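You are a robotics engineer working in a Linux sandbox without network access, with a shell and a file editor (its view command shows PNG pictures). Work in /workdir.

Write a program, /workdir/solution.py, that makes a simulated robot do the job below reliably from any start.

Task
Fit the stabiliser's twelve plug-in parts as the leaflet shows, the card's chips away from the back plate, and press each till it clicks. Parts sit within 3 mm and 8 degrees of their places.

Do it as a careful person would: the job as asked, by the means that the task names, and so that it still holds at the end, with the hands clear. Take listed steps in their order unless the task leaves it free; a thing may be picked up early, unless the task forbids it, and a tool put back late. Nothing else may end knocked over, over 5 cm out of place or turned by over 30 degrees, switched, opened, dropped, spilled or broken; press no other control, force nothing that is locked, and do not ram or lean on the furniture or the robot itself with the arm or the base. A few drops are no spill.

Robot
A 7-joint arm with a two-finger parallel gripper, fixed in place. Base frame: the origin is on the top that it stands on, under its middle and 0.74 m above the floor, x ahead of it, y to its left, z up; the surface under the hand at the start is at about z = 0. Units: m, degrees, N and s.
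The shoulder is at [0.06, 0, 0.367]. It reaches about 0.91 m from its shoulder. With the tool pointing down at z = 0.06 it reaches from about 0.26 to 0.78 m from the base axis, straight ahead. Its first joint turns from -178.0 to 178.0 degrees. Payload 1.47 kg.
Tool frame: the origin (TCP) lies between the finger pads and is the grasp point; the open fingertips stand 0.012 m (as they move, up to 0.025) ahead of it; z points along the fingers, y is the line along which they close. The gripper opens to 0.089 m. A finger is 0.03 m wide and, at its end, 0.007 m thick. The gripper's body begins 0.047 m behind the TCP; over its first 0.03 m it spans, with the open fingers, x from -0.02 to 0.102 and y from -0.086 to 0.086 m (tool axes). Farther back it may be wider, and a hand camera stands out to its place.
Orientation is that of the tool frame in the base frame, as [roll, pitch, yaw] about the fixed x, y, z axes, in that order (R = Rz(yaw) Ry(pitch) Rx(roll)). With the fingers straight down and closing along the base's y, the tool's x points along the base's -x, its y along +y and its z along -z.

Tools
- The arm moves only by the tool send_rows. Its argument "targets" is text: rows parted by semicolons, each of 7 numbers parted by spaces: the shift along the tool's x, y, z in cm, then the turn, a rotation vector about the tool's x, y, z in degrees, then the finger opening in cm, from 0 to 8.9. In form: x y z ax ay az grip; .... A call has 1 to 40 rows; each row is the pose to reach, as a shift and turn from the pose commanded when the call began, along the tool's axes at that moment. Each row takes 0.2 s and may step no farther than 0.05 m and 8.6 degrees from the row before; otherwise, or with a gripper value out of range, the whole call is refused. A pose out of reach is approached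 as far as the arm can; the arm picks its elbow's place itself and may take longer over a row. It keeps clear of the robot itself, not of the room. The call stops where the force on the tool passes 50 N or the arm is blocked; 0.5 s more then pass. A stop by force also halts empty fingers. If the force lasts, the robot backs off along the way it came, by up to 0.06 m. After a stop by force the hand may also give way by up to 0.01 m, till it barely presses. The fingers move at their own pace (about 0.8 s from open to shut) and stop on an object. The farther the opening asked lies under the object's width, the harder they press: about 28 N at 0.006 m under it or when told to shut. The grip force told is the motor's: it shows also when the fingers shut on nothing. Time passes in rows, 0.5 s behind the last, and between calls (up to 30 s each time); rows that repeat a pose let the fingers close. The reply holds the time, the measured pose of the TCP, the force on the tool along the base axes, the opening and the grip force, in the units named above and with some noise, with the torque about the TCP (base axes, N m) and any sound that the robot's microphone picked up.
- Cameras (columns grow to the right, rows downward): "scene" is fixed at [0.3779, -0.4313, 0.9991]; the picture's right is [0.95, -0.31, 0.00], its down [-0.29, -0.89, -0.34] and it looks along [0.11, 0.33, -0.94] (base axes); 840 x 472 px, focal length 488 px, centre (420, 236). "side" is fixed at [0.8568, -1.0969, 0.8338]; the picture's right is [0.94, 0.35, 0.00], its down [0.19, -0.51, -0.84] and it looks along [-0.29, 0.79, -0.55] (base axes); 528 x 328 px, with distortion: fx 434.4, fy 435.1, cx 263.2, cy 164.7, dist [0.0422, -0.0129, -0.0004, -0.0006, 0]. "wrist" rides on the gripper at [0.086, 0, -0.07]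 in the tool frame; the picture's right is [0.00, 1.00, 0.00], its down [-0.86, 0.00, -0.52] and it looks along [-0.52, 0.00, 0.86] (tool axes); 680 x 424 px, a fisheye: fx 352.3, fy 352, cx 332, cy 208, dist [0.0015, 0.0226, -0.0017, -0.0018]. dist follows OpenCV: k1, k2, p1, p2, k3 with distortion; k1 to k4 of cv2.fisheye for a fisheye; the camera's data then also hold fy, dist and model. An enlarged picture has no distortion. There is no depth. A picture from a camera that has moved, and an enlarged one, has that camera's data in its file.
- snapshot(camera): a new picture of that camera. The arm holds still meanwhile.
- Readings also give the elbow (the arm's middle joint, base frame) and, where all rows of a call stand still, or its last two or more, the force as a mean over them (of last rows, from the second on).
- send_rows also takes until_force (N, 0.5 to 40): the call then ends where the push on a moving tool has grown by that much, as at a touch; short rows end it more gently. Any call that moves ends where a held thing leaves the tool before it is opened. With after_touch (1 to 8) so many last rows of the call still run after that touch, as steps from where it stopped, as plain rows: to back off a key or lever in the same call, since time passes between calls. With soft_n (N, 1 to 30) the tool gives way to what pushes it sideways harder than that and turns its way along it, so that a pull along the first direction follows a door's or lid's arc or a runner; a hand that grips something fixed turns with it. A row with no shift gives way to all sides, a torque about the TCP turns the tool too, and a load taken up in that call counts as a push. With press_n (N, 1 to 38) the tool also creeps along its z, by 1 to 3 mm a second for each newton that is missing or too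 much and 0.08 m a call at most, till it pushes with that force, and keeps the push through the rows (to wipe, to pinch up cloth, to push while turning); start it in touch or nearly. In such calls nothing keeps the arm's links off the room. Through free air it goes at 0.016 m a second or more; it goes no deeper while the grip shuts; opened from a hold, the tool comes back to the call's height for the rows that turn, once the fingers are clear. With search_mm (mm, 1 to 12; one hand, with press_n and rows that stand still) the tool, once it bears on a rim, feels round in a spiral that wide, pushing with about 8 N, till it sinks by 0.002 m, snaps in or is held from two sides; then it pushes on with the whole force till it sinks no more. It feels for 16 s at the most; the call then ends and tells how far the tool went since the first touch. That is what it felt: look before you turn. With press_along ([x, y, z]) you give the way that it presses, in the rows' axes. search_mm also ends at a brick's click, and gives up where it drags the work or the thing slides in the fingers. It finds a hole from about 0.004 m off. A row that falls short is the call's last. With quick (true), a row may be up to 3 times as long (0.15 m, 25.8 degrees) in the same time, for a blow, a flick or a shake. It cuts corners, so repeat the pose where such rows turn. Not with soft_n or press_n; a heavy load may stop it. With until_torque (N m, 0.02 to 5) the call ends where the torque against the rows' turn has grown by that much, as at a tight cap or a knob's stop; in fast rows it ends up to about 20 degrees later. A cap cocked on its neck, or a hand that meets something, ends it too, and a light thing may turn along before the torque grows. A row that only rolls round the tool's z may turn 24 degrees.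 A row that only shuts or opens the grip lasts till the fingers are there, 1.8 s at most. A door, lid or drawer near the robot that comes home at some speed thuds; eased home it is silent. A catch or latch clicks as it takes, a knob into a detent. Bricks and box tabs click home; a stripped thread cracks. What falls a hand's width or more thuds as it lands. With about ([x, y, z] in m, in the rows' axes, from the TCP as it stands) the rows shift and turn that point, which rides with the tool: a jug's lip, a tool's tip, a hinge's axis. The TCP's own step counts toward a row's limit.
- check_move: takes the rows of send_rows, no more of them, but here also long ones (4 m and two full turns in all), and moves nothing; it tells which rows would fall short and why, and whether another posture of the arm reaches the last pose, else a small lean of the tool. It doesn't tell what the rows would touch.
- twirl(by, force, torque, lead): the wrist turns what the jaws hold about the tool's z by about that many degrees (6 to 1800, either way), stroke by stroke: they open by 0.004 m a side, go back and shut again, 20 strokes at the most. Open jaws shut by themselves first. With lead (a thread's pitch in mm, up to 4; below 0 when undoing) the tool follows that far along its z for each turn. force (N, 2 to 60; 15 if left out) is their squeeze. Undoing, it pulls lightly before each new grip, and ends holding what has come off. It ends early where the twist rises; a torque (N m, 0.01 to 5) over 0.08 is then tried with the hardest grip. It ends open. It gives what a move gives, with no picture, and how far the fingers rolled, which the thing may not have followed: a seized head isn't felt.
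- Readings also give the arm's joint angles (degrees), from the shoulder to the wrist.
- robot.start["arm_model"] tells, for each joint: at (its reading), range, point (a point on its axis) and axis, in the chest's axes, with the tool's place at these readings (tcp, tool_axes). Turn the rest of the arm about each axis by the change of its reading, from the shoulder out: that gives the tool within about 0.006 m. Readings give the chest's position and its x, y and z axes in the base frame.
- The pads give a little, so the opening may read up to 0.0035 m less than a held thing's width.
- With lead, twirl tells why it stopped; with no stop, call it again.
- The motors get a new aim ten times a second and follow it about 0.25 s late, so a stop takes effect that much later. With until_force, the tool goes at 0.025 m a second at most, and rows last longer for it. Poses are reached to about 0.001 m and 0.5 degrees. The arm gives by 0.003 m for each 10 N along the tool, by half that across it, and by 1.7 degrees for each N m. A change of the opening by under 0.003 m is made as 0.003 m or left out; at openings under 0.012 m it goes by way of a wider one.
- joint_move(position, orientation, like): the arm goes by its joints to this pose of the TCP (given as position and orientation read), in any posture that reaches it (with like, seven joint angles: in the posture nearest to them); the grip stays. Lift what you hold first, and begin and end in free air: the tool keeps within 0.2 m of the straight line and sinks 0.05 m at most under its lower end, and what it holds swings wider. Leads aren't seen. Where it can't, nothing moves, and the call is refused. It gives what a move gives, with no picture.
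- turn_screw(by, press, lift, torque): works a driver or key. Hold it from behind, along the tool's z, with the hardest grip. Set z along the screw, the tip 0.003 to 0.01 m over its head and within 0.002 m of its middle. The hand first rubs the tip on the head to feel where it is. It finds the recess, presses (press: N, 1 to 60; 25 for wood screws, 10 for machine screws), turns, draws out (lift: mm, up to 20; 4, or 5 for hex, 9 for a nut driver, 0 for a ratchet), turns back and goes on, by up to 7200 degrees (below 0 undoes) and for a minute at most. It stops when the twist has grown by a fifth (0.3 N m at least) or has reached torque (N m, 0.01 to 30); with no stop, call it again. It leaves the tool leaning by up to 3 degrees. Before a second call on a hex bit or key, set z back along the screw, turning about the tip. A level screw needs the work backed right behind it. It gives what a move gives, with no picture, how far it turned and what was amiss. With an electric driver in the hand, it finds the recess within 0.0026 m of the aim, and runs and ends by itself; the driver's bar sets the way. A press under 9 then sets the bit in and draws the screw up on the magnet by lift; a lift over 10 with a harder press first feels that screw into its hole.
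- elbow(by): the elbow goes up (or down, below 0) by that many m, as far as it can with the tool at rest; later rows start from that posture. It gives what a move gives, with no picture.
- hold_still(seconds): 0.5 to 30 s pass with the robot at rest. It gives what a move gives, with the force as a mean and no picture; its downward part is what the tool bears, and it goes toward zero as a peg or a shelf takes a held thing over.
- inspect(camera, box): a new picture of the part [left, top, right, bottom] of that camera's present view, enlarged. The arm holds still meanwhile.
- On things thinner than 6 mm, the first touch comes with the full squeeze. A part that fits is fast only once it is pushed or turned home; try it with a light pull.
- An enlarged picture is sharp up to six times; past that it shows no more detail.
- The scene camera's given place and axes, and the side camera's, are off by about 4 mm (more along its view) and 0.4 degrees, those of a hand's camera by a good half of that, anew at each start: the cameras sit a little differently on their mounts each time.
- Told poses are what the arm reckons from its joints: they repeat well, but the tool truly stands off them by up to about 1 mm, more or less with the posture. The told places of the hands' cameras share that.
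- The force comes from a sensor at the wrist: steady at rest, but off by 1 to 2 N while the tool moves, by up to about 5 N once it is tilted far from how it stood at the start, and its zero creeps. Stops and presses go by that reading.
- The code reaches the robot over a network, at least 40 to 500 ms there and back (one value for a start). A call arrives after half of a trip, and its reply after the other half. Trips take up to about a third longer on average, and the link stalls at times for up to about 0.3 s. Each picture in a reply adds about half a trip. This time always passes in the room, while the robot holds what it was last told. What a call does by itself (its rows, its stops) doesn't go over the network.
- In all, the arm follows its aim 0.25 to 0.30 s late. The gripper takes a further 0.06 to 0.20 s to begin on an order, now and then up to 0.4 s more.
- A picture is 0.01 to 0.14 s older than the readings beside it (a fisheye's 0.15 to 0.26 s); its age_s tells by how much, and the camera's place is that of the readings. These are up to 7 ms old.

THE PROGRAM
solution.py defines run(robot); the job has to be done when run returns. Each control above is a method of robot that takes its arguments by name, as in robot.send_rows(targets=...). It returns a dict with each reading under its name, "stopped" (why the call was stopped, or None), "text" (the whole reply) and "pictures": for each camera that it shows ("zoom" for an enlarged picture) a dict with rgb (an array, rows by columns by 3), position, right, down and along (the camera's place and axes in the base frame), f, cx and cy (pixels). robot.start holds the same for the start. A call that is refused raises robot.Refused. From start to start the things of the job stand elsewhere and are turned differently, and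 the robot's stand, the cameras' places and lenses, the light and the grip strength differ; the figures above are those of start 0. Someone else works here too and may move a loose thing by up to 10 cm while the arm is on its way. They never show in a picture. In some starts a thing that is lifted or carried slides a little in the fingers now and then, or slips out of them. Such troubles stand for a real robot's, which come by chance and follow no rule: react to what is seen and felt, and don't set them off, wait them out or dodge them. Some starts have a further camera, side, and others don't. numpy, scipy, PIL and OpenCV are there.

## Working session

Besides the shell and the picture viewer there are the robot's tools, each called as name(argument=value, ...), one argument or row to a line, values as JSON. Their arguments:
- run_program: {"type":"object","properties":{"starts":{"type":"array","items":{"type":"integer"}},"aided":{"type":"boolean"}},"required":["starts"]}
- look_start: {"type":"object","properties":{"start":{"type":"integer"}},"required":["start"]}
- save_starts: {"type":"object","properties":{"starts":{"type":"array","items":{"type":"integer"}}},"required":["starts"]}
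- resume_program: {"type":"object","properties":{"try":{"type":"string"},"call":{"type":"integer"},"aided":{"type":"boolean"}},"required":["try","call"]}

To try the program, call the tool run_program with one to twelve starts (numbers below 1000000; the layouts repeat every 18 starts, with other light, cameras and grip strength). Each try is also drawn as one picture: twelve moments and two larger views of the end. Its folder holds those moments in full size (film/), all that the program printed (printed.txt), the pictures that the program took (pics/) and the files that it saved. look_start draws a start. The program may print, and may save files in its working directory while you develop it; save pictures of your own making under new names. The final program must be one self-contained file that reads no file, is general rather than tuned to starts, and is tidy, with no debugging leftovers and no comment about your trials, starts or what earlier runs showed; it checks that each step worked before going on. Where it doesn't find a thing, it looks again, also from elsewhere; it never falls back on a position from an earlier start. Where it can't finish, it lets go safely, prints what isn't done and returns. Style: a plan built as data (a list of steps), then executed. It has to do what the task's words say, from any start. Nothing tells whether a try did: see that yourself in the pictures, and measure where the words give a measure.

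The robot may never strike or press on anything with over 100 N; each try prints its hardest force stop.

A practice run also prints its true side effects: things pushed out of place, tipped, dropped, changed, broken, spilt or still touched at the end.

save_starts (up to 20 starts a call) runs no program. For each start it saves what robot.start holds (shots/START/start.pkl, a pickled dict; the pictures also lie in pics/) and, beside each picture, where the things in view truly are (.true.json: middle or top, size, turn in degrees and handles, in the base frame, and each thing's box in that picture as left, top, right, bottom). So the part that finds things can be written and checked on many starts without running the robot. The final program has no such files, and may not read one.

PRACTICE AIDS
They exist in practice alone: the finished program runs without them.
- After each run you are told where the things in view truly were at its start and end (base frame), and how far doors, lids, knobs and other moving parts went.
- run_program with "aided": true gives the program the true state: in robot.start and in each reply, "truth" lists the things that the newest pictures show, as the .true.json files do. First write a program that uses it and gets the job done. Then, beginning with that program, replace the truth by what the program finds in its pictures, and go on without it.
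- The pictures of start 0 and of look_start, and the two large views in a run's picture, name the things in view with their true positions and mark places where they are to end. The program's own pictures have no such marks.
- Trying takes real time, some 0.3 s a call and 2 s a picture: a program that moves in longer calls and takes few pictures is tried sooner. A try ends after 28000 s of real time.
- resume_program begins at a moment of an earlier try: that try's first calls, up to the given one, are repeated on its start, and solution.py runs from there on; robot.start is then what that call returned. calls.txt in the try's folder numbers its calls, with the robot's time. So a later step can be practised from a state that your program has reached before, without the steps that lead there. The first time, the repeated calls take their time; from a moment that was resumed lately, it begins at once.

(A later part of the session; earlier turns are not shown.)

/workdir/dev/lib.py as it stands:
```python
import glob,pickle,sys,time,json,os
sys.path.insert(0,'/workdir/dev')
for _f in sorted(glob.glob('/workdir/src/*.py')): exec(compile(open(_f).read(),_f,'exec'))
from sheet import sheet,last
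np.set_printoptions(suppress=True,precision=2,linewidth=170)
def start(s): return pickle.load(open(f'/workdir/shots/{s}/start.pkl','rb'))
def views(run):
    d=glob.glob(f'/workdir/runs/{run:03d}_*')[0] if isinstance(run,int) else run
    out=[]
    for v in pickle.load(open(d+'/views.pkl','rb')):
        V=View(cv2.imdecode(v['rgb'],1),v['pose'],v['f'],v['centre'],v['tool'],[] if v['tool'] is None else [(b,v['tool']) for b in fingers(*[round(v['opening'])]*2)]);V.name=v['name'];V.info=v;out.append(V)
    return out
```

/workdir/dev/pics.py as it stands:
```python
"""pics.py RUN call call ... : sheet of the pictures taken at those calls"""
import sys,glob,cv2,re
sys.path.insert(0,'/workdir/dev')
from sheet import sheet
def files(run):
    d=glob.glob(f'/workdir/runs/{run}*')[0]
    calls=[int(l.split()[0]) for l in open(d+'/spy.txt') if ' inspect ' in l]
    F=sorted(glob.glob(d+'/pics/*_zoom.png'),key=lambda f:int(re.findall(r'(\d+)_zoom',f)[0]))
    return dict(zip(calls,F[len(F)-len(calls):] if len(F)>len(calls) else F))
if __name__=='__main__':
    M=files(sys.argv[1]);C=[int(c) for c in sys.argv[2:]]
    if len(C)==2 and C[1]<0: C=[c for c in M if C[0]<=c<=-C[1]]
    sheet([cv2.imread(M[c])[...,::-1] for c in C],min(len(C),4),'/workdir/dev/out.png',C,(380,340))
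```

```bash
cd /workdir; cat src/65_bench.py src/70_eyes.py; cat dev/spy.py
```

```text
# --------------------------------------------------------------------------- what stands where


def ball(point, radius):
    return np.asarray(point) + radius * np.vstack([np.eye(3), -np.eye(3)])


class Bench:
    """The chassis and the parts, as far as they are known."""

    def __init__(self, parts):
        self.parts = parts
        self.chassis = self.bare_room = self.walled_room = None

    def set_chassis(self, chassis):
        self.chassis = chassis
        for part in self.parts:
            if part.fitted:
                part.pose = chassis @ part.seat
        self.bare_room = Room(chassis, self.scenery())
        self.walled_room = self.bare_room.plus([(WALL, chassis), (STAND, np.eye(4))])

    def at(self, x, y, z):
        return apply(self.chassis, (x, y, z))

    def ground(self, points):
        """The height of the surface under the points; narrow things do not count."""
        around = points[:, None] + level_grid((-14, 15), (-14, 15), 0, 7).reshape(-1, 3)
        under = around[..., 2] - self.bare_room.headroom(around, 0)
        on_mat = self.bare_room.headroom(points * [1, 1, 0], 0) < -5
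        return np.where(on_mat, np.maximum(np.percentile(under, 30, axis=1, method="lower"), MAT), 0)

    def rested(self, body, T):
        """The pose, set flat on the surface under it if it nearly lies so."""
        middle, up = apply(T, body.middle), T[:3, np.abs(T[2, :3]).argmax()]
        up = up * np.sign(up[2])
        flat = shift(*middle) @ turn(np.cross(up, Z), np.degrees(1) * (up[2] > 0.9994)) @ shift(*-middle) @ T
        drop = apply(flat, body.points)[:, 2].min() - self.ground(middle[None])[0]
        return shift(z=-drop) @ flat if abs(drop) < 1.5 else T

    def in_mouth(self, part):
        """Whether the part stands upright in or on its own socket."""
        seat = self.chassis @ part.seat
        off = part.place - apply(seat, part.body.middle)
        return np.hypot(*off[:2]) < 2.5 and off[2] < part.travel + 1 and part.angle(seat, part.pose) < 12

    def scenery(self):
        return [(body, self.chassis) for body in SCENERY]

    def placed_parts(self, without=None):
        return [(p.body, p.pose) for p in self.parts if p.pose is not None and p is not without]

    def room(self, without=None):
        return self.walled_room.plus(self.placed_parts(without))

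    def in_sight(self, view, without=None):
        """All that a view may show: (body, pose) pairs."""
        return [*self.scenery(), (STAND, np.eye(4)), (POLE, np.eye(4)), *self.placed_parts(without), *view.robot]

# --------------------------------------------------------------------------- looking


class Eyes:
    """Takes the pictures, and keeps the bench up to date from them."""

    def __init__(self, hand, bench):
        self.hand, self.bench = hand, bench
        self.ruled_out = {}

    def stands(self, point, distance, yaws, leans):
        """Tool poses from which the wrist camera sees the point just above the fingers."""
        spot = apply(self.hand.mount, distance * unit(np.array([0, -0.2, 1])))
        return np.array([shift(*point) @ turn(Z, yaw) @ turn(Y, -lean) @ DOWN @ shift(*-spot)
                         for yaw, lean in zip(yaws, leans)])

    def effort(self, tools, room):
        """How awkward the poses are to take from here (inf: impossible)."""
        joints, strain = self.hand.arm.solve(tools)
        gap = np.minimum(room.gap(tools, (89, 89), 12), room.arm_gap(self.hand.arm, joints))
        gap = np.minimum(gap, place_all(tools, gripper_clouds(89, 89)[0])[..., 2].min(1) - 50)
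        return np.where(gap > 20, strain + np.abs(joints - self.hand.joints).max(1) / 150, np.inf)

    def close_up(self, point, radius, earlier=(), part=None, distance=175):
        """A wrist picture of the place, from a side that the earlier ones did not take."""
        hand, room = self.hand, self.bench.room()
        yaws, leans = np.array(list(itertools.product(range(0, 360, 30), (-15, 3, 22, 45)))).T
        tools = np.vstack([self.stands(point, d, yaws, leans) for d in (distance, distance + 60)])
        eyes = (tools @ hand.mount)[:, :3, 3]
        cost = self.effort(tools, room) + np.repeat([0, 0.8], len(yaws))
        cost += np.abs(np.degrees(np.arccos(unit(eyes - point)[:, 2])) - 20) / 40
        for view in earlier:
            cosine = np.clip(unit(eyes - point) @ unit(view.eye - point), -1, 1)
            cost += np.maximum(0, 32 - np.degrees(np.arccos(cosine))) / 8
        lines = eyes[:, None, None] + np.linspace(0.5, 0.95, 30)[:, None, None] * (
            ball(point, 8)[[0, 1, 3, 4]] - eyes[:, None, None])
        cost += 4 * (self.bench.room(part).headroom(lines, 0) < 0).any(1).mean(1)
        if not np.isfinite(cost.min()):
            raise Trouble("the camera cannot get there")
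        hand.travel(tools[cost.argmin()], room, grip=89)
        return hand.look(ball(point, radius))

    def park(self):
        """Swing the arm off the board, out of the scene camera's way."""
        way = heading(self.bench.at(0, -600, 0))
        self.hand.travel(turn(Z, way) @ shift(400, 0, 260) @ DOWN, self.bench.room(), grip=89)

    def overview(self):
        """Scene pictures of the job board and the table around it."""
        self.park()
        tiles = [[self.bench.at(x + dx, y + dy, 20) for dx in (-165, 165) for dy in (-150, 150)]
                 for x in (-265, 0, 265) for y in (-195, 40)]
        views = []
        for tile in tiles:
            with contextlib.suppress(Trouble):
                views.append(self.hand.look(np.array(tile), "scene"))
        return views

    def board_views(self):
        """Wrist pictures of the circuit board from several sides."""
        hand, room, views = self.hand, self.bench.room(), []
        middle = self.bench.at(0, -30, BOARD_TOP)
        corners = np.array([self.bench.at(x, y, 20) for x in (-135, 135) for y in (-110, 50)])
        for yaw, lean in ((-130, 5), (-65, -15), (0, 45), (0, -10), (65, 25), (130, -5)):
            tools = self.stands(middle, 230, heading(middle) + yaw + np.array([0, 15, -15, 0]), [lean] * 3 + [20])
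            cost = self.effort(tools, room) + [0, 0.3, 0.3, 1]
            if np.isfinite(cost.min()):
                hand.travel(tools[cost.argmin()], room, grip=89)
                views.append(hand.look(corners))
        return views

    def find_chassis(self):
        """Find the chassis roughly in the scene camera's whole picture."""
        hand = self.hand
        for swing in (0, 35, -70):
            if swing:   # the arm may hide it
                above = shift(z=max(300 - hand.aim[2, 3], 0)) @ hand.aim
                hand.through(in_rows([hand.aim, above, turn(Z, swing) @ above]))
            score, chassis = match_chassis(hand.look(camera="scene"), shift(x=450), 560, range(0, 360, 5), 8)
            if score > 0.3:
                self.bench.set_chassis(chassis)
                self.park()
                score, chassis = match_chassis(hand.look(camera="scene"), chassis, 40, range(-6, 7), 4)
                if score > 0.4:
                    return self.bench.set_chassis(chassis)
        raise Trouble("the stabiliser is not to be seen")

    def balance(self, camera, views):
        gains = colour_gains(views, self.bench.in_sight)
        self.hand.gains[camera] = self.hand.gains[camera] * gains
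        for view in views:
            view.rgb = balanced(view.rgb, gains)

    def calibrate(self):
        """Find the chassis, and learn from it how each camera's colours and place are off."""
        hand, bench = self.hand, self.bench
        hand.camera_error = {name: np.eye(4) for name in hand.lenses}
        self.find_chassis()
        views = self.board_views()
        if len(views) < 3:
            raise Trouble("the wrist camera cannot get round the circuit board")
        bench.set_chassis(match_chassis(views[0], bench.chassis, 24, range(-4, 5), 2)[1])
        self.balance("wrist", views)
        chassis, hand.camera_error["wrist"], agreed = fit_mount(views, bench.chassis, hand.told_mount)
        if agreed < 0.55:
            raise Trouble("the wrist camera's pictures do not suit the circuit board")
        bench.set_chassis(chassis)
        views = self.overview()
        self.balance("scene", views)
        seen, agreed = self.landmarks(views, (10, 10, 6, 0.4, 0.4, 0.5), (16, 10, 5, 2.5, 1.5))
        if agreed < 0.55:
            raise Trouble("the scene camera's pictures do not suit the job board")
        hand.camera_error["scene"] = inv(views[0].pose) @ chassis @ inv(seen) @ views[0].pose

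    def landmarks(self, views, spreads, reaches):
        """The chassis pose that suits scene pictures, and how well."""
        def others(view):
            return [(TRANSFORMER, self.bench.chassis), *self.bench.placed_parts(), *view.robot]
        return fit(views, LANDMARKS, self.bench.chassis, others, about(LANDMARKS), spreads, reaches)[:2]

    def survey(self):
        """Bring the job board and the loose parts up to date from the scene camera."""
        for again in (False, True):
            if again:
                self.find_chassis()
            views = self.overview()
            seen, agreed = self.landmarks(views, (10, 10, 0.01, 0.01, 0.01, 2), (12, 6, 3, 1.5))
            if agreed > 0.55:
                break
        else:
            raise Trouble("the job board is not to be made out")
        distance, angle = apart(self.bench.chassis, seen)
        if distance > 1.5 or angle > 0.4:
            self.bench.set_chassis(seen)
        self.search(views)

    def sweep(self):
        """Look for the loose parts with the wrist camera, place by place."""
        views = []
        for x, y in ((-270, -130), (-270, 70), (-90, 120), (90, 120), (270, 70),
                     (270, -130), (90, -220), (0, -30), (-90, -220)):
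            with contextlib.suppress(Trouble):
                views.append(self.close_up(self.bench.at(x, y, 20), 150, distance=260))
        self.search(views)

    def search(self, views):
        """Check each loose part's place in the views, and look for those that are not there."""
        bench = self.bench

        def sight(part, place):
            view = max(views, key=lambda v: v.shows(v.project(ball(place, 35))).sum() + v.scale(place) / 10)
            return identify(part, [view], place, bench)

        loose = sorted((part for part in bench.parts if not part.fitted), key=lambda part: -part.body.area)
        for part in loose:
            if part.pose is not None and self.cover(part, views) < 0.1:
                part.pose = None
        grid = apply(bench.chassis, level_grid((-440, 440), (-360, 200), 22, 2.5))
        missing = [part for part in loose if part.pose is None]
        backdrops = [Backdrop(view, view.project(grid), grid, bench.in_sight(view), 2.5) for view in views if missing]
        for part in missing:
            taken = [(other.place, np.sqrt(other.body.area) / 2) for other in bench.parts if other.pose is not None]
            places = likely_places(part, backdrops, grid, taken + self.ruled_out.get(part, []))
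            places += [apply(bench.chassis @ nest, part.body.middle) for nest in (*part.nests, part.seat)]
            found = [s for s in (sight(part, place) for place in places) if s.outline > 0.4 and s.cover > 0]
            if found:
                part.pose = max(found, key=lambda s: s.merit + s.cover).pose

    def cover(self, part, views):
        """How well the colours in the best of the views bear out the part's pose."""
        things = functools.partial(self.bench.in_sight, without=part)
        return max((Silhouettes(part.body, [view], part.place, things).cover(part.pose)
                    for view in views if view.shows(view.project(part.place), 10)), default=-1)

    def study(self, part):
        """Take the part's exact pose from close-ups; False if it is not where it was thought to be."""
        views, place = [], part.place
        for count in range(1, 5):
            views.append(self.close_up(place, part.body.radius + 14, views, part))
            sighting = identify(part, views[-3:], place, self.bench)
            if sighting.cover < -0.3 and count > 1:
                return False
            if sighting.outline > 0.4 and sighting.cover > -0.3:
                part.pose = self.bench.rested(part.body, sighting.pose)
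                place = part.place
            if count > 1 and sighting.merit > (0.88, 0.75, 0.65)[count - 2]:
                return True
        return False

    def locate(self, part):
        """Make sure of where and how a loose part lies, searching ever wider for it."""
        self.ruled_out = {part: []}
        for search in (lambda: None, self.survey, self.survey, self.sweep, self.survey, self.sweep):
            search()
            if part.pose is not None:
                place = part.place
                if self.study(part):
                    return
                self.ruled_out[part] = [(place, 12)] if search == self.survey else []
                part.pose = None
        raise Trouble("it is not to be found")

    def glance(self, part):
        """Check from just above a part that it still lies there, and set its pose right."""
        view = self.hand.look(ball(part.place, part.body.radius + 10))
        things = functools.partial(self.bench.in_sight, without=part)
        sighting = refine(part, [view], part.pose, things, (1.5, 1.5, 0.1, 0.1, 0.1, 2))
        cover = Silhouettes(part.body, [view], part.place, things).cover(sighting.pose)
        distance, angle = apart(part.pose, sighting.pose)
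        if sighting.outline < 0.4 or cover < -0.3 or distance > 3.5 or angle > 6:
            raise Trouble("it no longer lies where it was seen")
        part.pose = sighting.pose

    def in_hand(self, part, held):
        """The pose of a held part in the tool's frame, set right from the wrist camera's picture."""
        view = self.hand.look(ball(apply(self.hand.pose @ held, part.body.middle), part.body.radius + 16))
        return between_pads(part, view, held, functools.partial(self.bench.in_sight, without=part))

    def socket(self, part, held):
        """The chassis pose as the wrist camera shows it from above the part's socket."""
        bench = self.bench
        view = self.hand.look(ball((bench.chassis @ part.seat)[:3, 3], 65))
        others = [(FRAME, bench.chassis), (TRANSFORMER, bench.chassis), (part.body, view.tool @ held),
                  *bench.placed_parts(part), *view.robot]
        seen, agreed, _ = fit([view], CIRCUIT_BOARD, bench.chassis, lambda view: others, about(CIRCUIT_BOARD),
                              (2, 2, 0.2, 0.05, 0.05, 0.3), (3, 2, 1))
        if agreed < 0.45:
            raise Trouble("the socket is not where it was seen")
        if apart(bench.chassis, seen)[0] > 1.5:
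            bench.set_chassis(pose(seen[:3, :3], [*seen[:2, 3], bench.chassis[2, 3]]))
        return seen

    def shows_seated(self, part, views):
        things = functools.partial(self.bench.in_sight, without=part)
        sightings = (refine(part, views, part.pose @ turn(X, lean), things, (1.5, 1.5, 1.5, 1, 1, 1))
                     for lean in part.leans)
        return any(s.outline > 0.45 and apart(part.pose, s.pose)[0] < 2.5 for s in sightings)

    def seated(self, part, from_here=True):
        """Whether close-ups show the part in its seat."""
        self.hand.settle()
        views = [self.hand.look(ball(part.place, part.body.radius + 14))] if from_here else []
        while not (views and self.shows_seated(part, views)):
            if len(views) == 3:
                return False
            views.append(self.close_up(part.place, part.body.radius + 14, views, part))
        return True

    def missing(self):
        """The fitted parts that are no longer to be seen in their seats; the cover hides the fuses."""
        self.park()
        view = self.hand.look(ball(self.bench.at(0, -25, 35), 140), "scene")
        return [part for part in self.bench.parts if part.body is not FUSE
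                and not (self.shows_seated(part, [view]) or self.seated(part, from_here=False))]

# ---- development only: logging and checkpoints around the real program
import pickle, time, traceback, os
LIMIT = 3
LOG = open('log.txt', 'w'); CALLS = open('spy.txt', 'w')
np.set_printoptions(suppress=True, precision=1, linewidth=200)
class S: n = 0; t = 0; truth = None; F = None; views = []; last = None; sightings = []; bad = 0
def log(*a): print(f'{S.n:4d}', *a, file=LOG, flush=True)
class Spy:
    def __init__(self, robot): self._r = robot; self.start = robot.start; self.Refused = robot.Refused
    def __getattr__(self, name):
        def call(**k):
            S.n += 1
            if S.bad > LIMIT or time.time() - S.t > 2000: raise RuntimeError('dev limit')
            try: r = getattr(self._r, name)(**k)
            except self.Refused as e: log('REFUSED', name, e); raise
            if 'truth' in r: S.truth = r['truth']
            S.last = r
            if 'position' not in r: print(S.n, name, k, file=CALLS, flush=True); return r
            o = {a: b for a, b in k.items() if a not in ('targets', 'press_along', 'position', 'orientation', 'like')}
            line = f"{name} {k['targets'].count(';')+1 if 'targets' in k else ''} {o} t={r.get('time_s')} p={np.array(r['position'])*1000} F={r['wrist_force']} w={r['width']*1000:.1f}/{r['grip_force']} {r.get('heard','')} {str(r['stopped'] or '').split('; the comm')[0]} {r.get('the tool went since the first touch','')}"
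            print(S.n, line, file=CALLS, flush=True)
            if 'heard' in r or 'press_n' in k or (r['stopped'] and 'until_force' not in k): log('   *', line[line.index(' F='):].replace('stopped in row 8: it sank and bears again, or is held from two sides', 'sank'))
            return r
        return call
def spy(cls, name, after=None, before=None):
    f = getattr(cls, name)
    def g(self, *a, **k):
        b = before(self, *a, **k) if before else None
        r = f(self, *a, **k)
        if after: after(self, r, b, *a, **k)
        return r
    setattr(cls, name, g)
def true_place(part, near):
    if not S.truth: return ''
    c = [np.array(t['centre']) * 1000 for t in S.truth if t['name'] == part.name or 'cartr' in t['name'] and part.name.endswith('fuse')]
    return 'truth-est %s' % (min(c, key=lambda p: np.linalg.norm(p - near)) - near) if c else ''
def local(p): return apply(inv(S.F.bench.chassis), p)
_refine = refine
def refine(*a, **k):
    S.sighting = _refine(*a, **k); S.sightings.append(S.sighting); return S.sighting
_identify = identify
def identify(part, views, near, bench):
    s = _identify(part, views, near, bench)
    if views[0].tool is not None: S.ident = getattr(S, 'ident', []) + ['%.2f/%.2f/%.2f' % (s.outline, s.merit, s.cover)]
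    return s
def checkpoint(F, part):
    h = F.hand
    pickle.dump(dict(n=S.n, err=h.camera_error, gains=h.gains, told=h.told_mount, arm=h.arm.__dict__, aim=h.aim, grip=h.grip, chassis=F.bench.chassis,
                     lenses={k: {a: (b if a != 'rgb' else np.zeros(b.shape[:2] + (0,))) for a, b in v.items()} for k, v in h.lenses.items()},
                     parts=[(p.pose, p.fitted) for p in F.bench.parts]), open(f'ck{S.n}.pkl', 'wb'))
def _study(self, r, b, part):
    S.bad += not r
    log(' study', r, S.ident, 'at', local(part.place), 'up', (part.pose[2, :3] * 10).round().astype(int), true_place(part, part.place)); S.ident = []
S.ident = []
spy(Eyes, 'locate', before=lambda self, part: (checkpoint(S.F, part), log(part.name.upper(), 'real %d' % (time.time() - S.t)), setattr(S, 'ident', [])))
spy(Eyes, 'study', _study)
spy(Eyes, 'survey', lambda self, r, b: log(' survey; missing', [p.name for p in self.bench.parts if p.pose is None]))
spy(Eyes, 'sweep', lambda self, r, b: log(' sweep; missing', [p.name for p in self.bench.parts if p.pose is None]))
def _lean(T): return round(np.degrees(np.arccos(np.clip(-T[2, 2], -1, 1))) * np.sign(T[2, 0] + 1e-3))
spy(Planner, 'next_move', lambda self, m, b, p: log(' move', m.kind, 'cost %.1f' % m.cost, 'w', m.width, round(m.take_opening - m.width), round(m.leave_opening - m.width),
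    'lean', _lean(p.pose @ m.spin @ m.grasp), _lean(m.target @ m.grasp), 'tip', apply(m.grasp, [0, 0, tip(m.width)])))
spy(Eyes, 'glance', lambda self, r, b, p: log(' glance %.2f' % S.sighting.outline, p.place - b), lambda self, p: p.place)
spy(Fitter, 'pick', lambda self, r, b, p, m: log(' picked %.1f %.0fN' % (self.hand.opening, self.hand.squeeze)))
def _in_hand(self, r, b, p, held):
    m = p.body.middle
    log(' in hand', apply(r, m) - apply(held, m), true_place(p, apply(self.hand.pose @ r, m)))
spy(Hand, 'swing', lambda self, r, b, t, j, *a: log(' swing', r, b.round(), '->', self.joints.round()) if not r or np.abs(j - self.joints).max() > 10 else None, lambda self, *a: self.joints)
def _glide(self, target, q, *a):
    flips = np.abs(q[:, 5]).min() < 12 and np.abs(q[:, 4]).max() > 25
    try: _g(self, target, q, *a)
    except FellShort: log(' glide short', flips, q[0].round(), '->', q[-1].round(), self.joints.round()); raise
    if flips: log(' flip', 'ok' if np.abs(q[-1] - self.joints).max() < 40 else 'astray', q[0].round(), '->', q[-1].round(), self.joints.round())
_g = Hand.glide; Hand.glide = _glide
spy(Eyes, 'in_hand', _in_hand, lambda *a: len(S.sightings))
spy(Eyes, 'socket', lambda self, r, b, p, held: log(' socket', untwist(inv(self.bench.chassis) @ r)))
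spy(Eyes, 'seated', lambda self, r, b, p, **k: log(' seated', r, '%.2f' % S.sighting.outline, untwist(inv(p.pose) @ S.sighting.pose), true_place(p, p.place)))
spy(Fitter, 'release', before=lambda self, p, o: log(' release; off seat' if np.linalg.norm(local((self.hand.pose @ self.held)[:3, 3]) - p.seat[:3, 3]) < 30 else ' release; at',
    local((self.hand.pose @ self.held)[:3, 3]) - p.seat[:3, 3], self.hand.force))
spy(Fitter, 'confirm', lambda *a: setattr(S, 'bad', 0))
spy(Fitter, 'press_home', before=lambda self, p: log(' press home'))
_print = print
def print(*a, **k):
    if 'file' not in k: log('SAID', *a); S.bad += 1
    _print(*a, **k)
_init = Fitter.__init__
def init(self, robot, parts):
    if RESUME:
        c = pickle.load(open(RESUME, 'rb')); robot.start = dict(robot.start, pictures=c['lenses']); S.n = c['n']
    _init(self, robot, parts); S.F = self
    if RESUME:
        h = self.hand; h.camera_error, h.gains, h.told_mount, h.aim, h.grip = c['err'], c['gains'], c['told'], c['aim'], c['grip']; h.arm.__dict__.update(c['arm'])
        for p, (T, f) in zip(parts, c['parts']): p.pose, p.fitted = T, f
        self.bench.set_chassis(c['chassis'])
Fitter.__init__ = init
ONLY = None
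def lenient(action):
    def f():
        try: action()
        except RuntimeError as e:
            if time.time() - S.t > 2000: raise
            log('GAVE UP'); S.bad = 0; S.F.let_go(action.args[0])
    return f
_plan = make_plan
def make_plan(fitter, parts):
    plan = _plan(fitter, parts)
    if ONLY: plan = plan[:2] + [plan[2 + i] for i in ONLY] + plan[14:]
    if RESUME: plan = [s for s in plan[2:] if not any(p.fitted and p.name in s[0] for p in parts)]
    if ONLY: plan = [(n, lenient(a)) for n, a in plan]
    return plan[:STEPS]
_run = run
def run(robot):
    S.t = time.time(); import signal; signal.alarm(2100)
    try: _run(Spy(robot))
    except Exception as e: log(traceback.format_exc() if 'dev limit' not in str(e) else e); _print(traceback.format_exc()[-200:])
    log('END real %d' % (time.time() - S.t))
```

```bash
cd /workdir; cat src/35_models.py src/55_finding.py
```

```text
# --------------------------------------------------------------------------- the stabiliser
# The chassis frame lies on the table under the chassis's middle, y towards the back plate.

MAT = 11.0          # top of the job board
BOARD_TOP = 23.1    # top of the circuit board
MAT_X, MAT_Y = (-328.5, 329), (-160.8, 137.3)


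def rim(width, depth, wall, z, colour):
    sides = [block(wall, depth, z, colour).moved(shift(x=s * (width - wall) / 2)) for s in (-1, 1)]
    ends = [block(width - 2 * wall, wall, z, colour).moved(shift(y=s * (depth - wall) / 2)) for s in (-1, 1)]
    return sides + ends


def fuse_holder():
    clip = [block(7, 14.8, (27, 30.5), "brass"), block(7, (-7.4, -5.4), (27, 38.5), "brass"),
            block(7, (5.4, 7.4), (27, 38.5), "brass")]
    solids = [block(49.2, 49.2, (BOARD_TOP, 27), "black")]
    for end, y in itertools.product((-1, 1), (-12.95, 12.95)):
        solids += placed(clip, 13.9 * end, y) + placed([block(3, 10, (27, 36), "black")], 20.9 * end, y)
    return solids


RELAY_SOCKET = [block(23.9, 29.5, (BOARD_TOP, 33), "black")]
SOCKETS = {  # place on the circuit board, shape
    "blue relay": ((-84.5, 3.8), RELAY_SOCKET),
    "orange relay": ((-37.75, 3.8), RELAY_SOCKET),
    "black relay": ((9.0, 3.8), RELAY_SOCKET),
    "fuse cover": ((-71.55, -59.9), fuse_holder()),
    "control card": ((71.7, 9.75), [block(47.3, 9.5, (BOARD_TOP, 31.1), "white")]),
    "green link block": ((-4.8, -71.75), [block(25.5, 13.4, (BOARD_TOP, 30.1), "green")]),
    "grey link block": ((42.0, -71.75), [block(20.7, 13.4, (BOARD_TOP, 30.1), "grey")]),
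    "trimmer cap": ((89.6, -61.9), [turned([(8, BOARD_TOP), (8, 32.1)], "grey"),
                                    turned([(2.95, 32.1), (2.95, 43.1), (2.2, 43.9)], "brass")]),
    "heat sink": ((41.85, -32.0), [block(10.1, 4.7, (BOARD_TOP, 38.5), "black", 0.4)]),
    "pilot lamp": ((-7.9, -37.0), [turned([(10, BOARD_TOP), (10, 31)], "black")]),
}
CIRCUIT_BOARD = Body([block((-109.3, 109.4), (-89.7, 31.6), (21.5, BOARD_TOP), "green")]
                     + [s for place, shape in SOCKETS.values() for s in placed(shape, *place)])
FRAME = Body(rim(260.6, 210.7, 9.3, (MAT, 18), "wood") + rim(240, 190, 2.5, (MAT, 21.5), "steel")
             + [block(236, 186, (MAT, 13), "steel"), block(240, (92, 95), (MAT, 56.5), "steel")])
TRANSFORMER = Body([block((-103.5, -20), (47.8, 77.8), (13, 60.5), "steel"),
                    block((-86, -38), (36, 91), (22, 52), "yellow", 5)])
WIRES = Body([block((-38, 108), (28, 58), (20, 40), "mixed")])
NESTS = [Body(placed(shape, x, y)) for x, y, shape in (
    (-184.7, -32, rim(49, 16, 2.5, (MAT, 21), "wood")), (-254.7, -32, rim(49, 16, 2.5, (MAT, 21), "wood")),
    (189.6, 56.3, [block(57, 15.3, (MAT, 18.6), "wood")]), (175, -12, rim(28, 17, 3.5, (MAT, 16), "wood")),
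    (239.8, -12, rim(23, 17, 3.5, (MAT, 16), "wood")), (174.6, -76.8, [turned([(11, MAT), (11, 16)], "wood")]))]
JOB_BOARD = Body([block((-326.8, 327.4), (-159.1, 135.5), (10, MAT), "mat"), block(MAT_X, MAT_Y, (0, 10), "wood")])
LEAFLET = Body([Solid([(x, y, z) for x in (-232, 232) for y, z in ((160, 0), (345, 268), (356, 268), (356, 0))],
                      "mixed")])
WALL = Body([block(1400, (378, 450), (0, 2000), "white")])
LABEL = Body([block((-325, -277), (102, 132), (MAT, MAT + 0.1), "mixed")])
SCENERY = [JOB_BOARD, FRAME, TRANSFORMER, WIRES, CIRCUIT_BOARD, LEAFLET, LABEL, *NESTS]
LANDMARKS = Body([solid for body in (JOB_BOARD, FRAME, CIRCUIT_BOARD, *NESTS) for solid in body.solids])


def relay(colour):
    blades = [block(0.8, 4.4, (0, 7), "brass").moved(shift(x, y)) for x in (-6, 6) for y in (-7.35, 0, 7.35)]
    return Body([block(21, 28, (7, 38), colour, 1), *blades])


def link_block(width, colour):
    return Body([block(width, 13, (7, 23), colour, 1), block(width - 1.6, 8.4, (0, 7.6), colour, 0.5)])


def heat_sink():
    fins = [block(6.4, 1.4, (0, 26), "white").moved(shift(x, y)) for x in (-10.7, 10.7) for y in (-4.3, 0, 4.3)]
    seams = [[(-7.5, y, 16.6), (7.5, y, 16.6)] for y in (-5, 5)] + [[(x, -3.6, 16.6), (x, 3.6, 16.6)] for x in (-7.5, 7.5)]
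    seams += [[(x, y, 2), (x, y, 24)] for x in (-7.6, 7.6) for y in (-5, 5)]
    slot = [[(x, -4, 0), (x, 4, 0)] for x in (-5.9, 5.9)] + [[(-5, y, 0), (5, y, 0)] for y in (-3.6, 3.6)]
    return Body([block(15, 10, (0, 26), "white"), *fins], seams + slot)


FUSE = Body([turned([(4.6, -18.9), (5.1, -18.4), (5.1, 18.4), (4.6, 18.9)], "white").moved(turn(Y, 90))])
COVER = Body([block(54, 54, (0, 23), "clear")])
CARD = Body([block(53.6, 1.8, (8, 46), "green"), block(40, 1.8, (0, 8), "brass"),
             block((-22, -2), (-4.1, -0.9), (16, 23.7), "black"), block((4.2, 13), (-4, -0.9), (12, 17.5), "black"),
             block((15, 22.8), (-7, -0.9), (13.7, 24.4), "blue", 0.3)])
CAP = Body([turned([(9.7, 0), (9.7, 11.2)], "yellow"), turned([(9.4, 11.2), (9.4, 15), (8.4, 16)], "yellow")])
LAMP = Body([turned([(8, 8), (8, 22), (5, 25)], "red"), turned([(5.2, 0), (5.95, 0.8), (5.95, 8)], "brass")])


@dataclass(eq=False)
class Part:
    """A plug-in part. Its frame stands as the part does when fitted: z up, y to the back plate."""
    name: str
    body: Body
    seat: np.ndarray        # in the chassis frame
    travel: float           # from the socket's mouth to the seat
    widths: dict            # between the faces that the pads may take, by axis
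    turns: int = 2          # how many ways round it fits
    axis: int = None        # of a round part
    leans: tuple = (0,)     # how it may come to lean, about its x, in the play of its socket
    nests: tuple = ()       # poses in the job board's nests, in the chassis frame
    pose: np.ndarray = None  # in the base frame, while it is known
    fitted: bool = False

    @property
    def colour(self):
        return self.body.colours[0]

    @property
    def place(self):
        return apply(self.pose, self.body.middle)

    def spins(self):
        """The turns that leave it as it is."""
        rolls = range(0, 360, 20) if self.axis is not None else [0]
        return np.array([turn(Z, 360 * i / self.turns) @ turn(np.eye(3)[self.axis or 0], roll)
                         for i in range(self.turns) for roll in rolls])

    def angle(self, A, B):
        """How far two poses are turned apart, leaving out turns that do not show."""
        traces = np.einsum("ij,kji->k", (inv(A) @ B)[:3, :3], self.spins[:, :3, :3])
        return np.degrees(np.arccos(np.clip((traces.max() - 1) / 2, -1, 1)))


def leaflet_parts():
    """The twelve parts in the order of the leaflet's steps."""
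    def seat(name, z, y=0.0):
        return shift(*SOCKETS[name][0], z) @ shift(y=y)

    def part(name, body, z, *rest, **options):
        return Part(name, body, seat(name, z), *rest, **options)

    fuse = dict(widths={0: 37.8, 1: 10.2}, axis=0, nests=(shift(-184.8, -32, 22.9), shift(-254.8, -32, 22.9)))
    return [
        *(part(f"{colour} relay", relay(colour), 26, 7, {0: 21, 1: 28, 2: 38}) for colour in ("blue", "orange", "black")),
        Part("rear fuse", FUSE, seat("fuse cover", 35.6, 12.95), 7, **fuse),
        Part("front fuse", FUSE, seat("fuse cover", 35.6, -12.95), 7, **fuse),
        part("fuse cover", COVER, BOARD_TOP, 18, {0: 54, 1: 54}, turns=4),
        part("control card", CARD, BOARD_TOP, 8, {1: 1.8}, turns=1, leans=(0, 5, -5),
             nests=(shift(190, 58.1, MAT) @ turn(X, 1.2),)),
        part("green link block", link_block(22, "green"), BOARD_TOP, 7, {0: 22, 1: 13, 2: 23}),
        part("grey link block", link_block(17, "grey"), BOARD_TOP, 7, {0: 17, 1: 13, 2: 23}),
        part("trimmer cap", CAP, 32.1, 12, {1: 19.4}, turns=1, axis=2),
        part("heat sink", heat_sink(), BOARD_TOP, 15.5, {0: 27.8, 1: 10, 2: 26}),
        part("pilot lamp", LAMP, BOARD_TOP, 8, {1: 16}, turns=1, axis=2),
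    ]


# --------------------------------------------------------------------------- the gripper

PAD_WIDTH, PAD_LENGTH = 30, 30
HAND = Body([block(40, 130, (-80, -47), "robot"), block((20, 102), 64, (-100, -47), "robot"),
             block((-42, 42), 100, (-175, -77), "robot"), block((-54, -30), 70, (-148, -97), "robot")])


def tip(opening):
    """How far the fingertips stand ahead of the TCP; the fingers swing on links."""
    return 25.3 - 55.7 + np.sqrt(55.7 ** 2 - ((opening - 17) / 2) ** 2)


@functools.lru_cache(None)
def fingers(narrow, wide):
    """The space that both fingers sweep between two openings: their pads, and the links behind."""
    ahead, inner, outer = max(tip(narrow), tip(wide)), narrow / 2, wide / 2
    pad = [block(PAD_WIDTH, (inner, outer + 7), (ahead - 40, ahead), "robot"),
           block(14, (inner + 7, outer + 13), (ahead - 45, ahead - 11), "robot")]
    link = [Solid([(x, y, z) for x in (-17, 17) for y, z in (
        (inner, ahead - 40), (outer + 22, ahead - 38), (outer + 42, -42), (outer + 42, -50), (8, -50))], "robot")]
    return tuple(Body(side + [s.moved(turn(Z, 180)) for s in side]) for side in (pad, link))


STAND = Body([block((-150, 140), (-140, 228), (60, 112), "robot"),     # with the berth that the arm gives it
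              *placed([turned([(75, 100), (75, 420)], "robot")], 60, 0)])
POLE = Body(placed([turned([(38, 100), (38, 1000)], "robot")], -103, 163))      # the arm avoids it by itself
ARM_PIECE = Body([block(160, 160, 160, "robot", 40)])

# --------------------------------------------------------------------------- finding a part

RESTS = np.array([np.eye(4), turn(X, 180), turn(X, 90), turn(X, -90), turn(Y, 90), turn(Y, -90)])


class Backdrop:
    """A grid of pixels, and what is known to show there."""

    def __init__(self, view, pixels, places, things, cell):
        found = cast(view, pixels.reshape(-1, 2), things)
        self.distance, self.known = (a.reshape(pixels.shape[:2]) for a in found[:2])
        self.open = view.shows(pixels) & (self.distance > np.linalg.norm(places - view.eye, axis=-1) - 30)
        self.rgb = sample(smoothed(view, np.reshape(places, (-1, 3)).mean(0), 0.6 * cell), pixels)

    def evidence(self, colour):
        """From -1 to 1, how much each pixel speaks for an unknown thing of that colour."""
        darkest, brightest = GREYS[colour][2:] if colour in GREYS else (0, 999)
        light = self.rgb.mean(-1)
        most = np.clip(np.minimum(light - darkest, brightest - light) / 25 + 0.6, 0, 1)
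        most[self.known == "mixed"] *= 0.4
        alike = np.isin(self.known, [colour, *LOOK_ALIKES.get(colour, [])])
        most[cv2.dilate(alike.astype(np.uint8), np.ones((3, 3))) > 0] = -0.05
        like = np.maximum(likeness(tint(self.rgb), colour), 0.55 * tinged(self.rgb, colour))
        return np.minimum(2 * like - 1, most) * self.open


def likely_places(part, backdrops, grid, taken, count=5):
    """Where a plan of the bench best shows a patch of the part's colour and size.

    taken: places, each with a radius, that do not come into question.
    """
    speaks = sum(b.evidence(part.colour) for b in backdrops) / np.maximum(sum(b.open for b in backdrops), 1)
    speaks = np.maximum(speaks, -0.1)
    cell = np.linalg.norm(grid[0, 1] - grid[0, 0])
    size = np.sqrt(part.body.area) / cell
    score = cv2.GaussianBlur(speaks, (0, 0), size / 4) - cv2.GaussianBlur(speaks, (0, 0), size)
    for place, radius in taken:
        score[np.linalg.norm((grid - place)[..., :2], axis=-1) < radius] = 0
    places = []
    while len(places) < count and score.max() > 0.1:
        places.append(grid[np.unravel_index(score.argmax(), score.shape)])
        score[np.linalg.norm(grid - places[-1], axis=-1) < max(part.body.radius, 20)] = 0
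    return places


def telling(colours, rise):
    """How much the colour of faces counts, by their normals' rise: the sides of bright metal mirror the table."""
    return np.where(colours == "white", np.clip(rise, 0.15, 1), 1)


class Silhouettes:
    """Scores poses of a body by how much of its colours they cover in some views of a place."""

    def __init__(self, body, views, near, things):
        self.body, self.maps, self.sharp = body, [], []
        cell = max(body.radius / 25, 0.7)
        self.points, self.normals, colours, self.areas = body.surface(3 * cell)
        self.names, self.layers = np.unique(colours, return_inverse=True)
        for view in views:
            step = cell * view.scale(near)
            corner = view.project(near) - 60 * step
            pixels = corner + step * level_grid((0, 121), (0, 121), 0, 1)[..., :2]
            backdrop = Backdrop(view, pixels, near, things(view), cell)
            layers = np.array([backdrop.evidence(name) for name in self.names])
            free = np.where(backdrop.open, backdrop.distance, 0)
            self.sharp.append((view, pixels.reshape(-1, 2), layers.reshape(len(layers), -1), free.ravel()))
            layers = np.maximum(layers, np.minimum(layers.max(0), -0.2))    # one colour may hide another
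            layers = np.array([cv2.GaussianBlur(layer, (0, 0), 1.2) for layer in layers])
            self.maps.append((view, corner, step, layers, free))

    def covered(self, poses):
        """For each pose, the area that speaks for it less the area that speaks against it."""
        world, gain = place_all(poses, self.points), 0
        for view, corner, step, layers, free in self.maps:
            sight = unit(view.eye - place_all(poses, self.body.middle[None])) @ poses[:, :3, :3]
            shown = np.maximum(sight[:, 0] @ self.normals.T, 0) * self.areas
            cell = np.clip(np.rint((view.project(world) - corner) / step), 0, 120).astype(int)
            shown *= np.linalg.norm(world - view.eye, axis=-1) < free[cell[..., 1], cell[..., 0]] + 2
            shown *= telling(self.names[self.layers], poses[:, 2, :3] @ self.normals.T)
            gain += (layers[self.layers, cell[..., 1], cell[..., 0]] * shown).sum(1)
        return gain

    def cover(self, T):
        """From -1 to 1, how well the colours bear the pose out in the view where they do so least."""
        shares = []
        for view, pixels, layers, free in self.sharp:
            distance, colours, normals = cast(view, pixels, [(self.body, T)])
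            shown = np.flatnonzero(distance < free + 1)
            if len(shown) > 0.3 * np.isfinite(distance).sum():
                shares.append(np.average(layers[np.searchsorted(self.names, colours[shown]), shown],
                                         weights=telling(colours[shown], normals[shown, 2])))
        return min(shares, default=-1)

    def climb(self, poses, axes, steps):
        """Each pose moved, about and along the given ones of the six axes, to cover the most."""
        moves = np.vstack([np.zeros(6), np.eye(6)[axes], -np.eye(6)[axes]])
        for step in steps:
            sizes = np.repeat([step, step * 60 / self.body.radius], 3)
            middles = np.array([shift(*m) for m in place_all(poses, self.body.middle[None])[:, 0]])
            trials = middles[:, None] @ np.array([twist(m * sizes) for m in moves]) @ (inv(middles) @ poses)[:, None]
            gains = self.covered(trials.reshape(-1, 4, 4)).reshape(len(poses), -1)
            poses = trials[np.arange(len(poses)), gains.argmax(1)]
        return poses


def distinct(part, poses, angle, count=999):
    """The first of the poses that are turned at least that far from one another."""
    kept = []
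    for T in poses:
        if len(kept) < count and all(part.angle(T, other) > angle for other in kept):
            kept.append(T)
    return np.array(kept)


@functools.lru_cache(None)
def attitudes(part, tumbled):
    """The ways a part may lie: flat on a side or, if tumbled, anyhow."""
    if tumbled:
        return distinct(part, map(pose, Rotation.random(500, random_state=0).as_matrix()), 24)
    return distinct(part, [turn(Z, yaw) @ rest for rest in RESTS for yaw in range(0, 360, 30)], 10)


@dataclass
class Sighting:
    pose: np.ndarray
    outline: float = 0.0    # the share of its outline that shows
    merit: float = 0.0      # what counts in choosing among poses
    cover: float = 0.0      # the share of its silhouette that has its colours


LYING = (4, 4, 0.7, 0.6, 0.6, 10)       # how far a fit may stray: shifts, then turns
SLIGHTLY = (2, 2, 0.7, 1.5, 1.5, 2)
ANYHOW = (4, 4, 4, 10, 10, 10)


def refine(part, views, T, things, spreads, frame=np.eye(4), reaches=(3, 2, 1)):
    """A pose fitted to the edges in the views."""
    T, outline, sets = fit(views, part.body, T, things, about(part.body, frame), spreads, reaches)
    inner = agreement(sets, T, lambda e: e.kinds == CREASE) / 3 + agreement(sets, T, lambda e: e.kinds == MARK)
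    return Sighting(T, outline, outline + inner / 2 + 0.04 * (T[2, 2] > 0.95))


def identify(part, views, near, bench):
    """The likeliest pose of a loose part near a place."""
    body = part.body
    things = functools.partial(bench.in_sight, without=part)
    silhouettes = Silhouettes(body, views, near, things)
    core = silhouettes.points - 1.5 * silhouettes.normals

    def settled(T, spreads, doubt=0.0):
        sighting = refine(part, views, T, things, spreads)
        sunk = -bench.bare_room.headroom(apply(sighting.pose, core), 0).min()
        return replace(sighting, merit=sighting.merit - doubt - np.clip(0.05 * sunk, 0, 0.3))

    def middles(poses):
        return place_all(poses, body.middle[None])[:, 0]

    def laid(poses):
        poses[:, 2, 3] += bench.ground(middles(poses)) - place_all(poses, body.points)[..., 2].min(1)
        return poses

    def best(poses, angle, count):
        gains = silhouettes.covered(poses)
        order = np.argsort(-gains)
        return distinct(part, poses[order[:max((gains > 0.6 * gains.max()).sum(), 1)]], angle, count)

    def roughly(tumbled):
        poses = attitudes(part, tumbled).copy()
        poses[:, :2, 3] = near[:2] - middles(poses)[:, :2]
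        poses = silhouettes.climb(laid(poses), [0, 1, 5], (4, 4, 3, 2))
        return silhouettes.climb(laid(poses), [0, 1, 5], (3, 2, 2, 1, 1, .6, .6))

    def nested(T):
        sighting = refine(part, views, T, things, SLIGHTLY)
        sighting.pose[2, 3] = T[2, 3]
        return replace(sighting, merit=sighting.merit + 0.1)

    def plugged(T):
        sighting = refine(part, views, T, things, (1, 1, 2, 3, 3, 2))
        return replace(sighting, merit=sighting.merit + 0.1 * (part.angle(T, sighting.pose) < 4))

    def nearby(poses):
        return [T for T in (bench.chassis @ T for T in poses) if np.hypot(*(T[:2, 3] - near[:2])) < 25]

    found = [nested(T) for T in nearby(part.nests)]
    found += [plugged(T) for T in nearby(shift(z=z) @ part.seat for z in np.arange(0, part.travel + 1, 3.5))]
    found += [settled(T, LYING) for T in best(roughly(False), 30, 6)]
    if part.pose is not None:
        found.append(settled(part.pose, LYING if np.abs(part.pose[2, :3]).max() > 0.99 else ANYHOW))
    choice = max(found, key=lambda s: s.merit)
    if choice.outline < 0.8 and np.ptp([view.eye for view in views], axis=0).max() > 30:
        poses = np.vstack([best(roughly(True), 15, 20), [choice.pose]])
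        poses = silhouettes.climb(poses, list(range(6)), (3, 3, 2, 2, 1.5, 1.5, 1, 1, 1, .6, .6, .6))
        choice = max([choice] + [settled(T, ANYHOW, 0.08) for T in best(poses, 25, 6)], key=lambda s: s.merit)
    choice.cover = silhouettes.cover(choice.pose)
    return choice


def between_pads(part, view, held, things):
    """Where a held part is in the tool's frame: it may have slid down between the pads."""
    sight = apply(held, part.body.middle) - apply(inv(view.tool), view.eye)
    facing = view.tool @ turn(Y, np.degrees(np.arctan2(sight[0], sight[2])))

    def attempt(slide):
        guess = shift(z=-slide) @ view.tool @ held
        T, _, sets = fit([view], part.body, guess, things, about(part.body, facing),
                         (1, 0.3, 0.03, 0.3, 1, 0.3), (2, 1))
        agreed = agreement(sets, T, lambda e: e.normals[:, 1] ** 2 * np.where(e.kinds == CREASE, 0.5, 1))
        trust = 0.5 if agreed > 0.35 else 0
        return agreed - 0.15 * (slide > 0) - np.abs(T - guess)[:3, 3].max() / 20, \
            inv(view.tool) @ guess @ twist(trust * untwist(inv(guess) @ T))

    return max(map(attempt, range(0, 14, 2)), key=lambda found: found[0])[1]
```

```bash
cd /workdir; cat dev/replay.py dev/p4.py dev/ed.py; ls runs | tail -20
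```

```text
from lib import *
from pics import files
import re
class Run:
    def __init__(s,run):
        s.d=glob.glob(f'/workdir/runs/{run}*')[0];s.M=files(run)
        s.cks=sorted(int(re.findall(r'ck(\d+)',f)[0]) for f in glob.glob(s.d+'/ck*.pkl'))
        s.lines={int(l.split()[0]):l for l in open(s.d+'/spy.txt')}
    def ck(s,call):
        c=[k for k in s.cks if k<call];return pickle.load(open(f'{s.d}/ck{c[-1] if c else s.cks[0]}.pkl','rb'))
    def bench(s,call):
        c=s.ck(call);b=Bench(leaflet_parts())
        for p,(T,f) in zip(b.parts,c['parts']): p.pose,p.fitted=T,f
        b.set_chassis(c['chassis']);return b
    def arm(s):
        a=object.__new__(Arm);a.__dict__.update(s.ck(0)['arm']);return a
    def view(s,call):
        c=s.ck(call);f=s.M[call];j=json.load(open(f[:-3]+'json'));cam='wrist' if 'wrist' in s.lines[call] else 'scene'
        told=camera_pose(j);v=View(balanced(cv2.imread(f)[...,::-1],c['gains'][cam]),told@c['err'][cam],j['f'],np.array([j['cx'],j['cy']]))
        if cam=='wrist':
            k=call
            while ' w=' not in s.lines.get(k,' w=89/'): k-=1
            w=round(float(re.findall(r' w=([-\d.]+)/',s.lines.get(k,' w=89/'))[0]))
            v.tool=told@inv(c["told"]);k2=call
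            while " p=[" not in s.lines[k2]: k2-=1
            v.tool[:3,3]=[float(x) for x in re.findall(r" p=\[([^\]]*)\]",s.lines[k2])[0].split()];v.pose=v.tool@c["told"]@c["err"]["wrist"];v.robot=[(b,v.tool) for b in fingers(w,w)]
        return v
def overlay(v,body,T,things=()):
    im=np.clip(v.rgb,0,255).astype('u1').copy();e=visible_edges(v,body,T,things,.5)
    for p,k in zip(e.pixels,e.kinds): cv2.circle(im,tuple(map(int,p)),1,((255,0,255),(0,255,255),(255,255,0))[k],-1)
    return im
def part_of(b,name): return [p for p in b.parts if p.name==name][0]
from p3 import *
for run,call,name in (('024_start24',240,'rear fuse'),('024_start34',350,'green link block'),('024_start34',350,'grey link block')):
    R=Run(run);b=R.bench(call);p=part_of(b,name);print(name,chain(Planner(R.arm(),b),p))
def sub(f,a,b,n=1):
    f='/workdir/src/'+[x for x in __import__('os').listdir('/workdir/src') if x.startswith(f)][0]
    s=open(f).read();assert s.count(a)>=1,(f,a);open(f,'w').write(s.replace(a,b) if n==0 else s.replace(a,b,n))
def between(f,a,b,new):
    f='/workdir/src/'+[x for x in __import__('os').listdir('/workdir/src') if x.startswith(f)][0]
    s=open(f).read();i=s.index(a);j=s.index(b,i) if b else len(s);open(f,'w').write(s[:i]+new+s[j:])
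020_start2
021_start2
022_start2
022_start5
023_start18
023_start19
024_start24
024_start27
024_start33
024_start34
025_start33
026_start22
026_start25
026_start42
026_start52
027_start22
028_start20
028_start21
028_start25
028_start42
```

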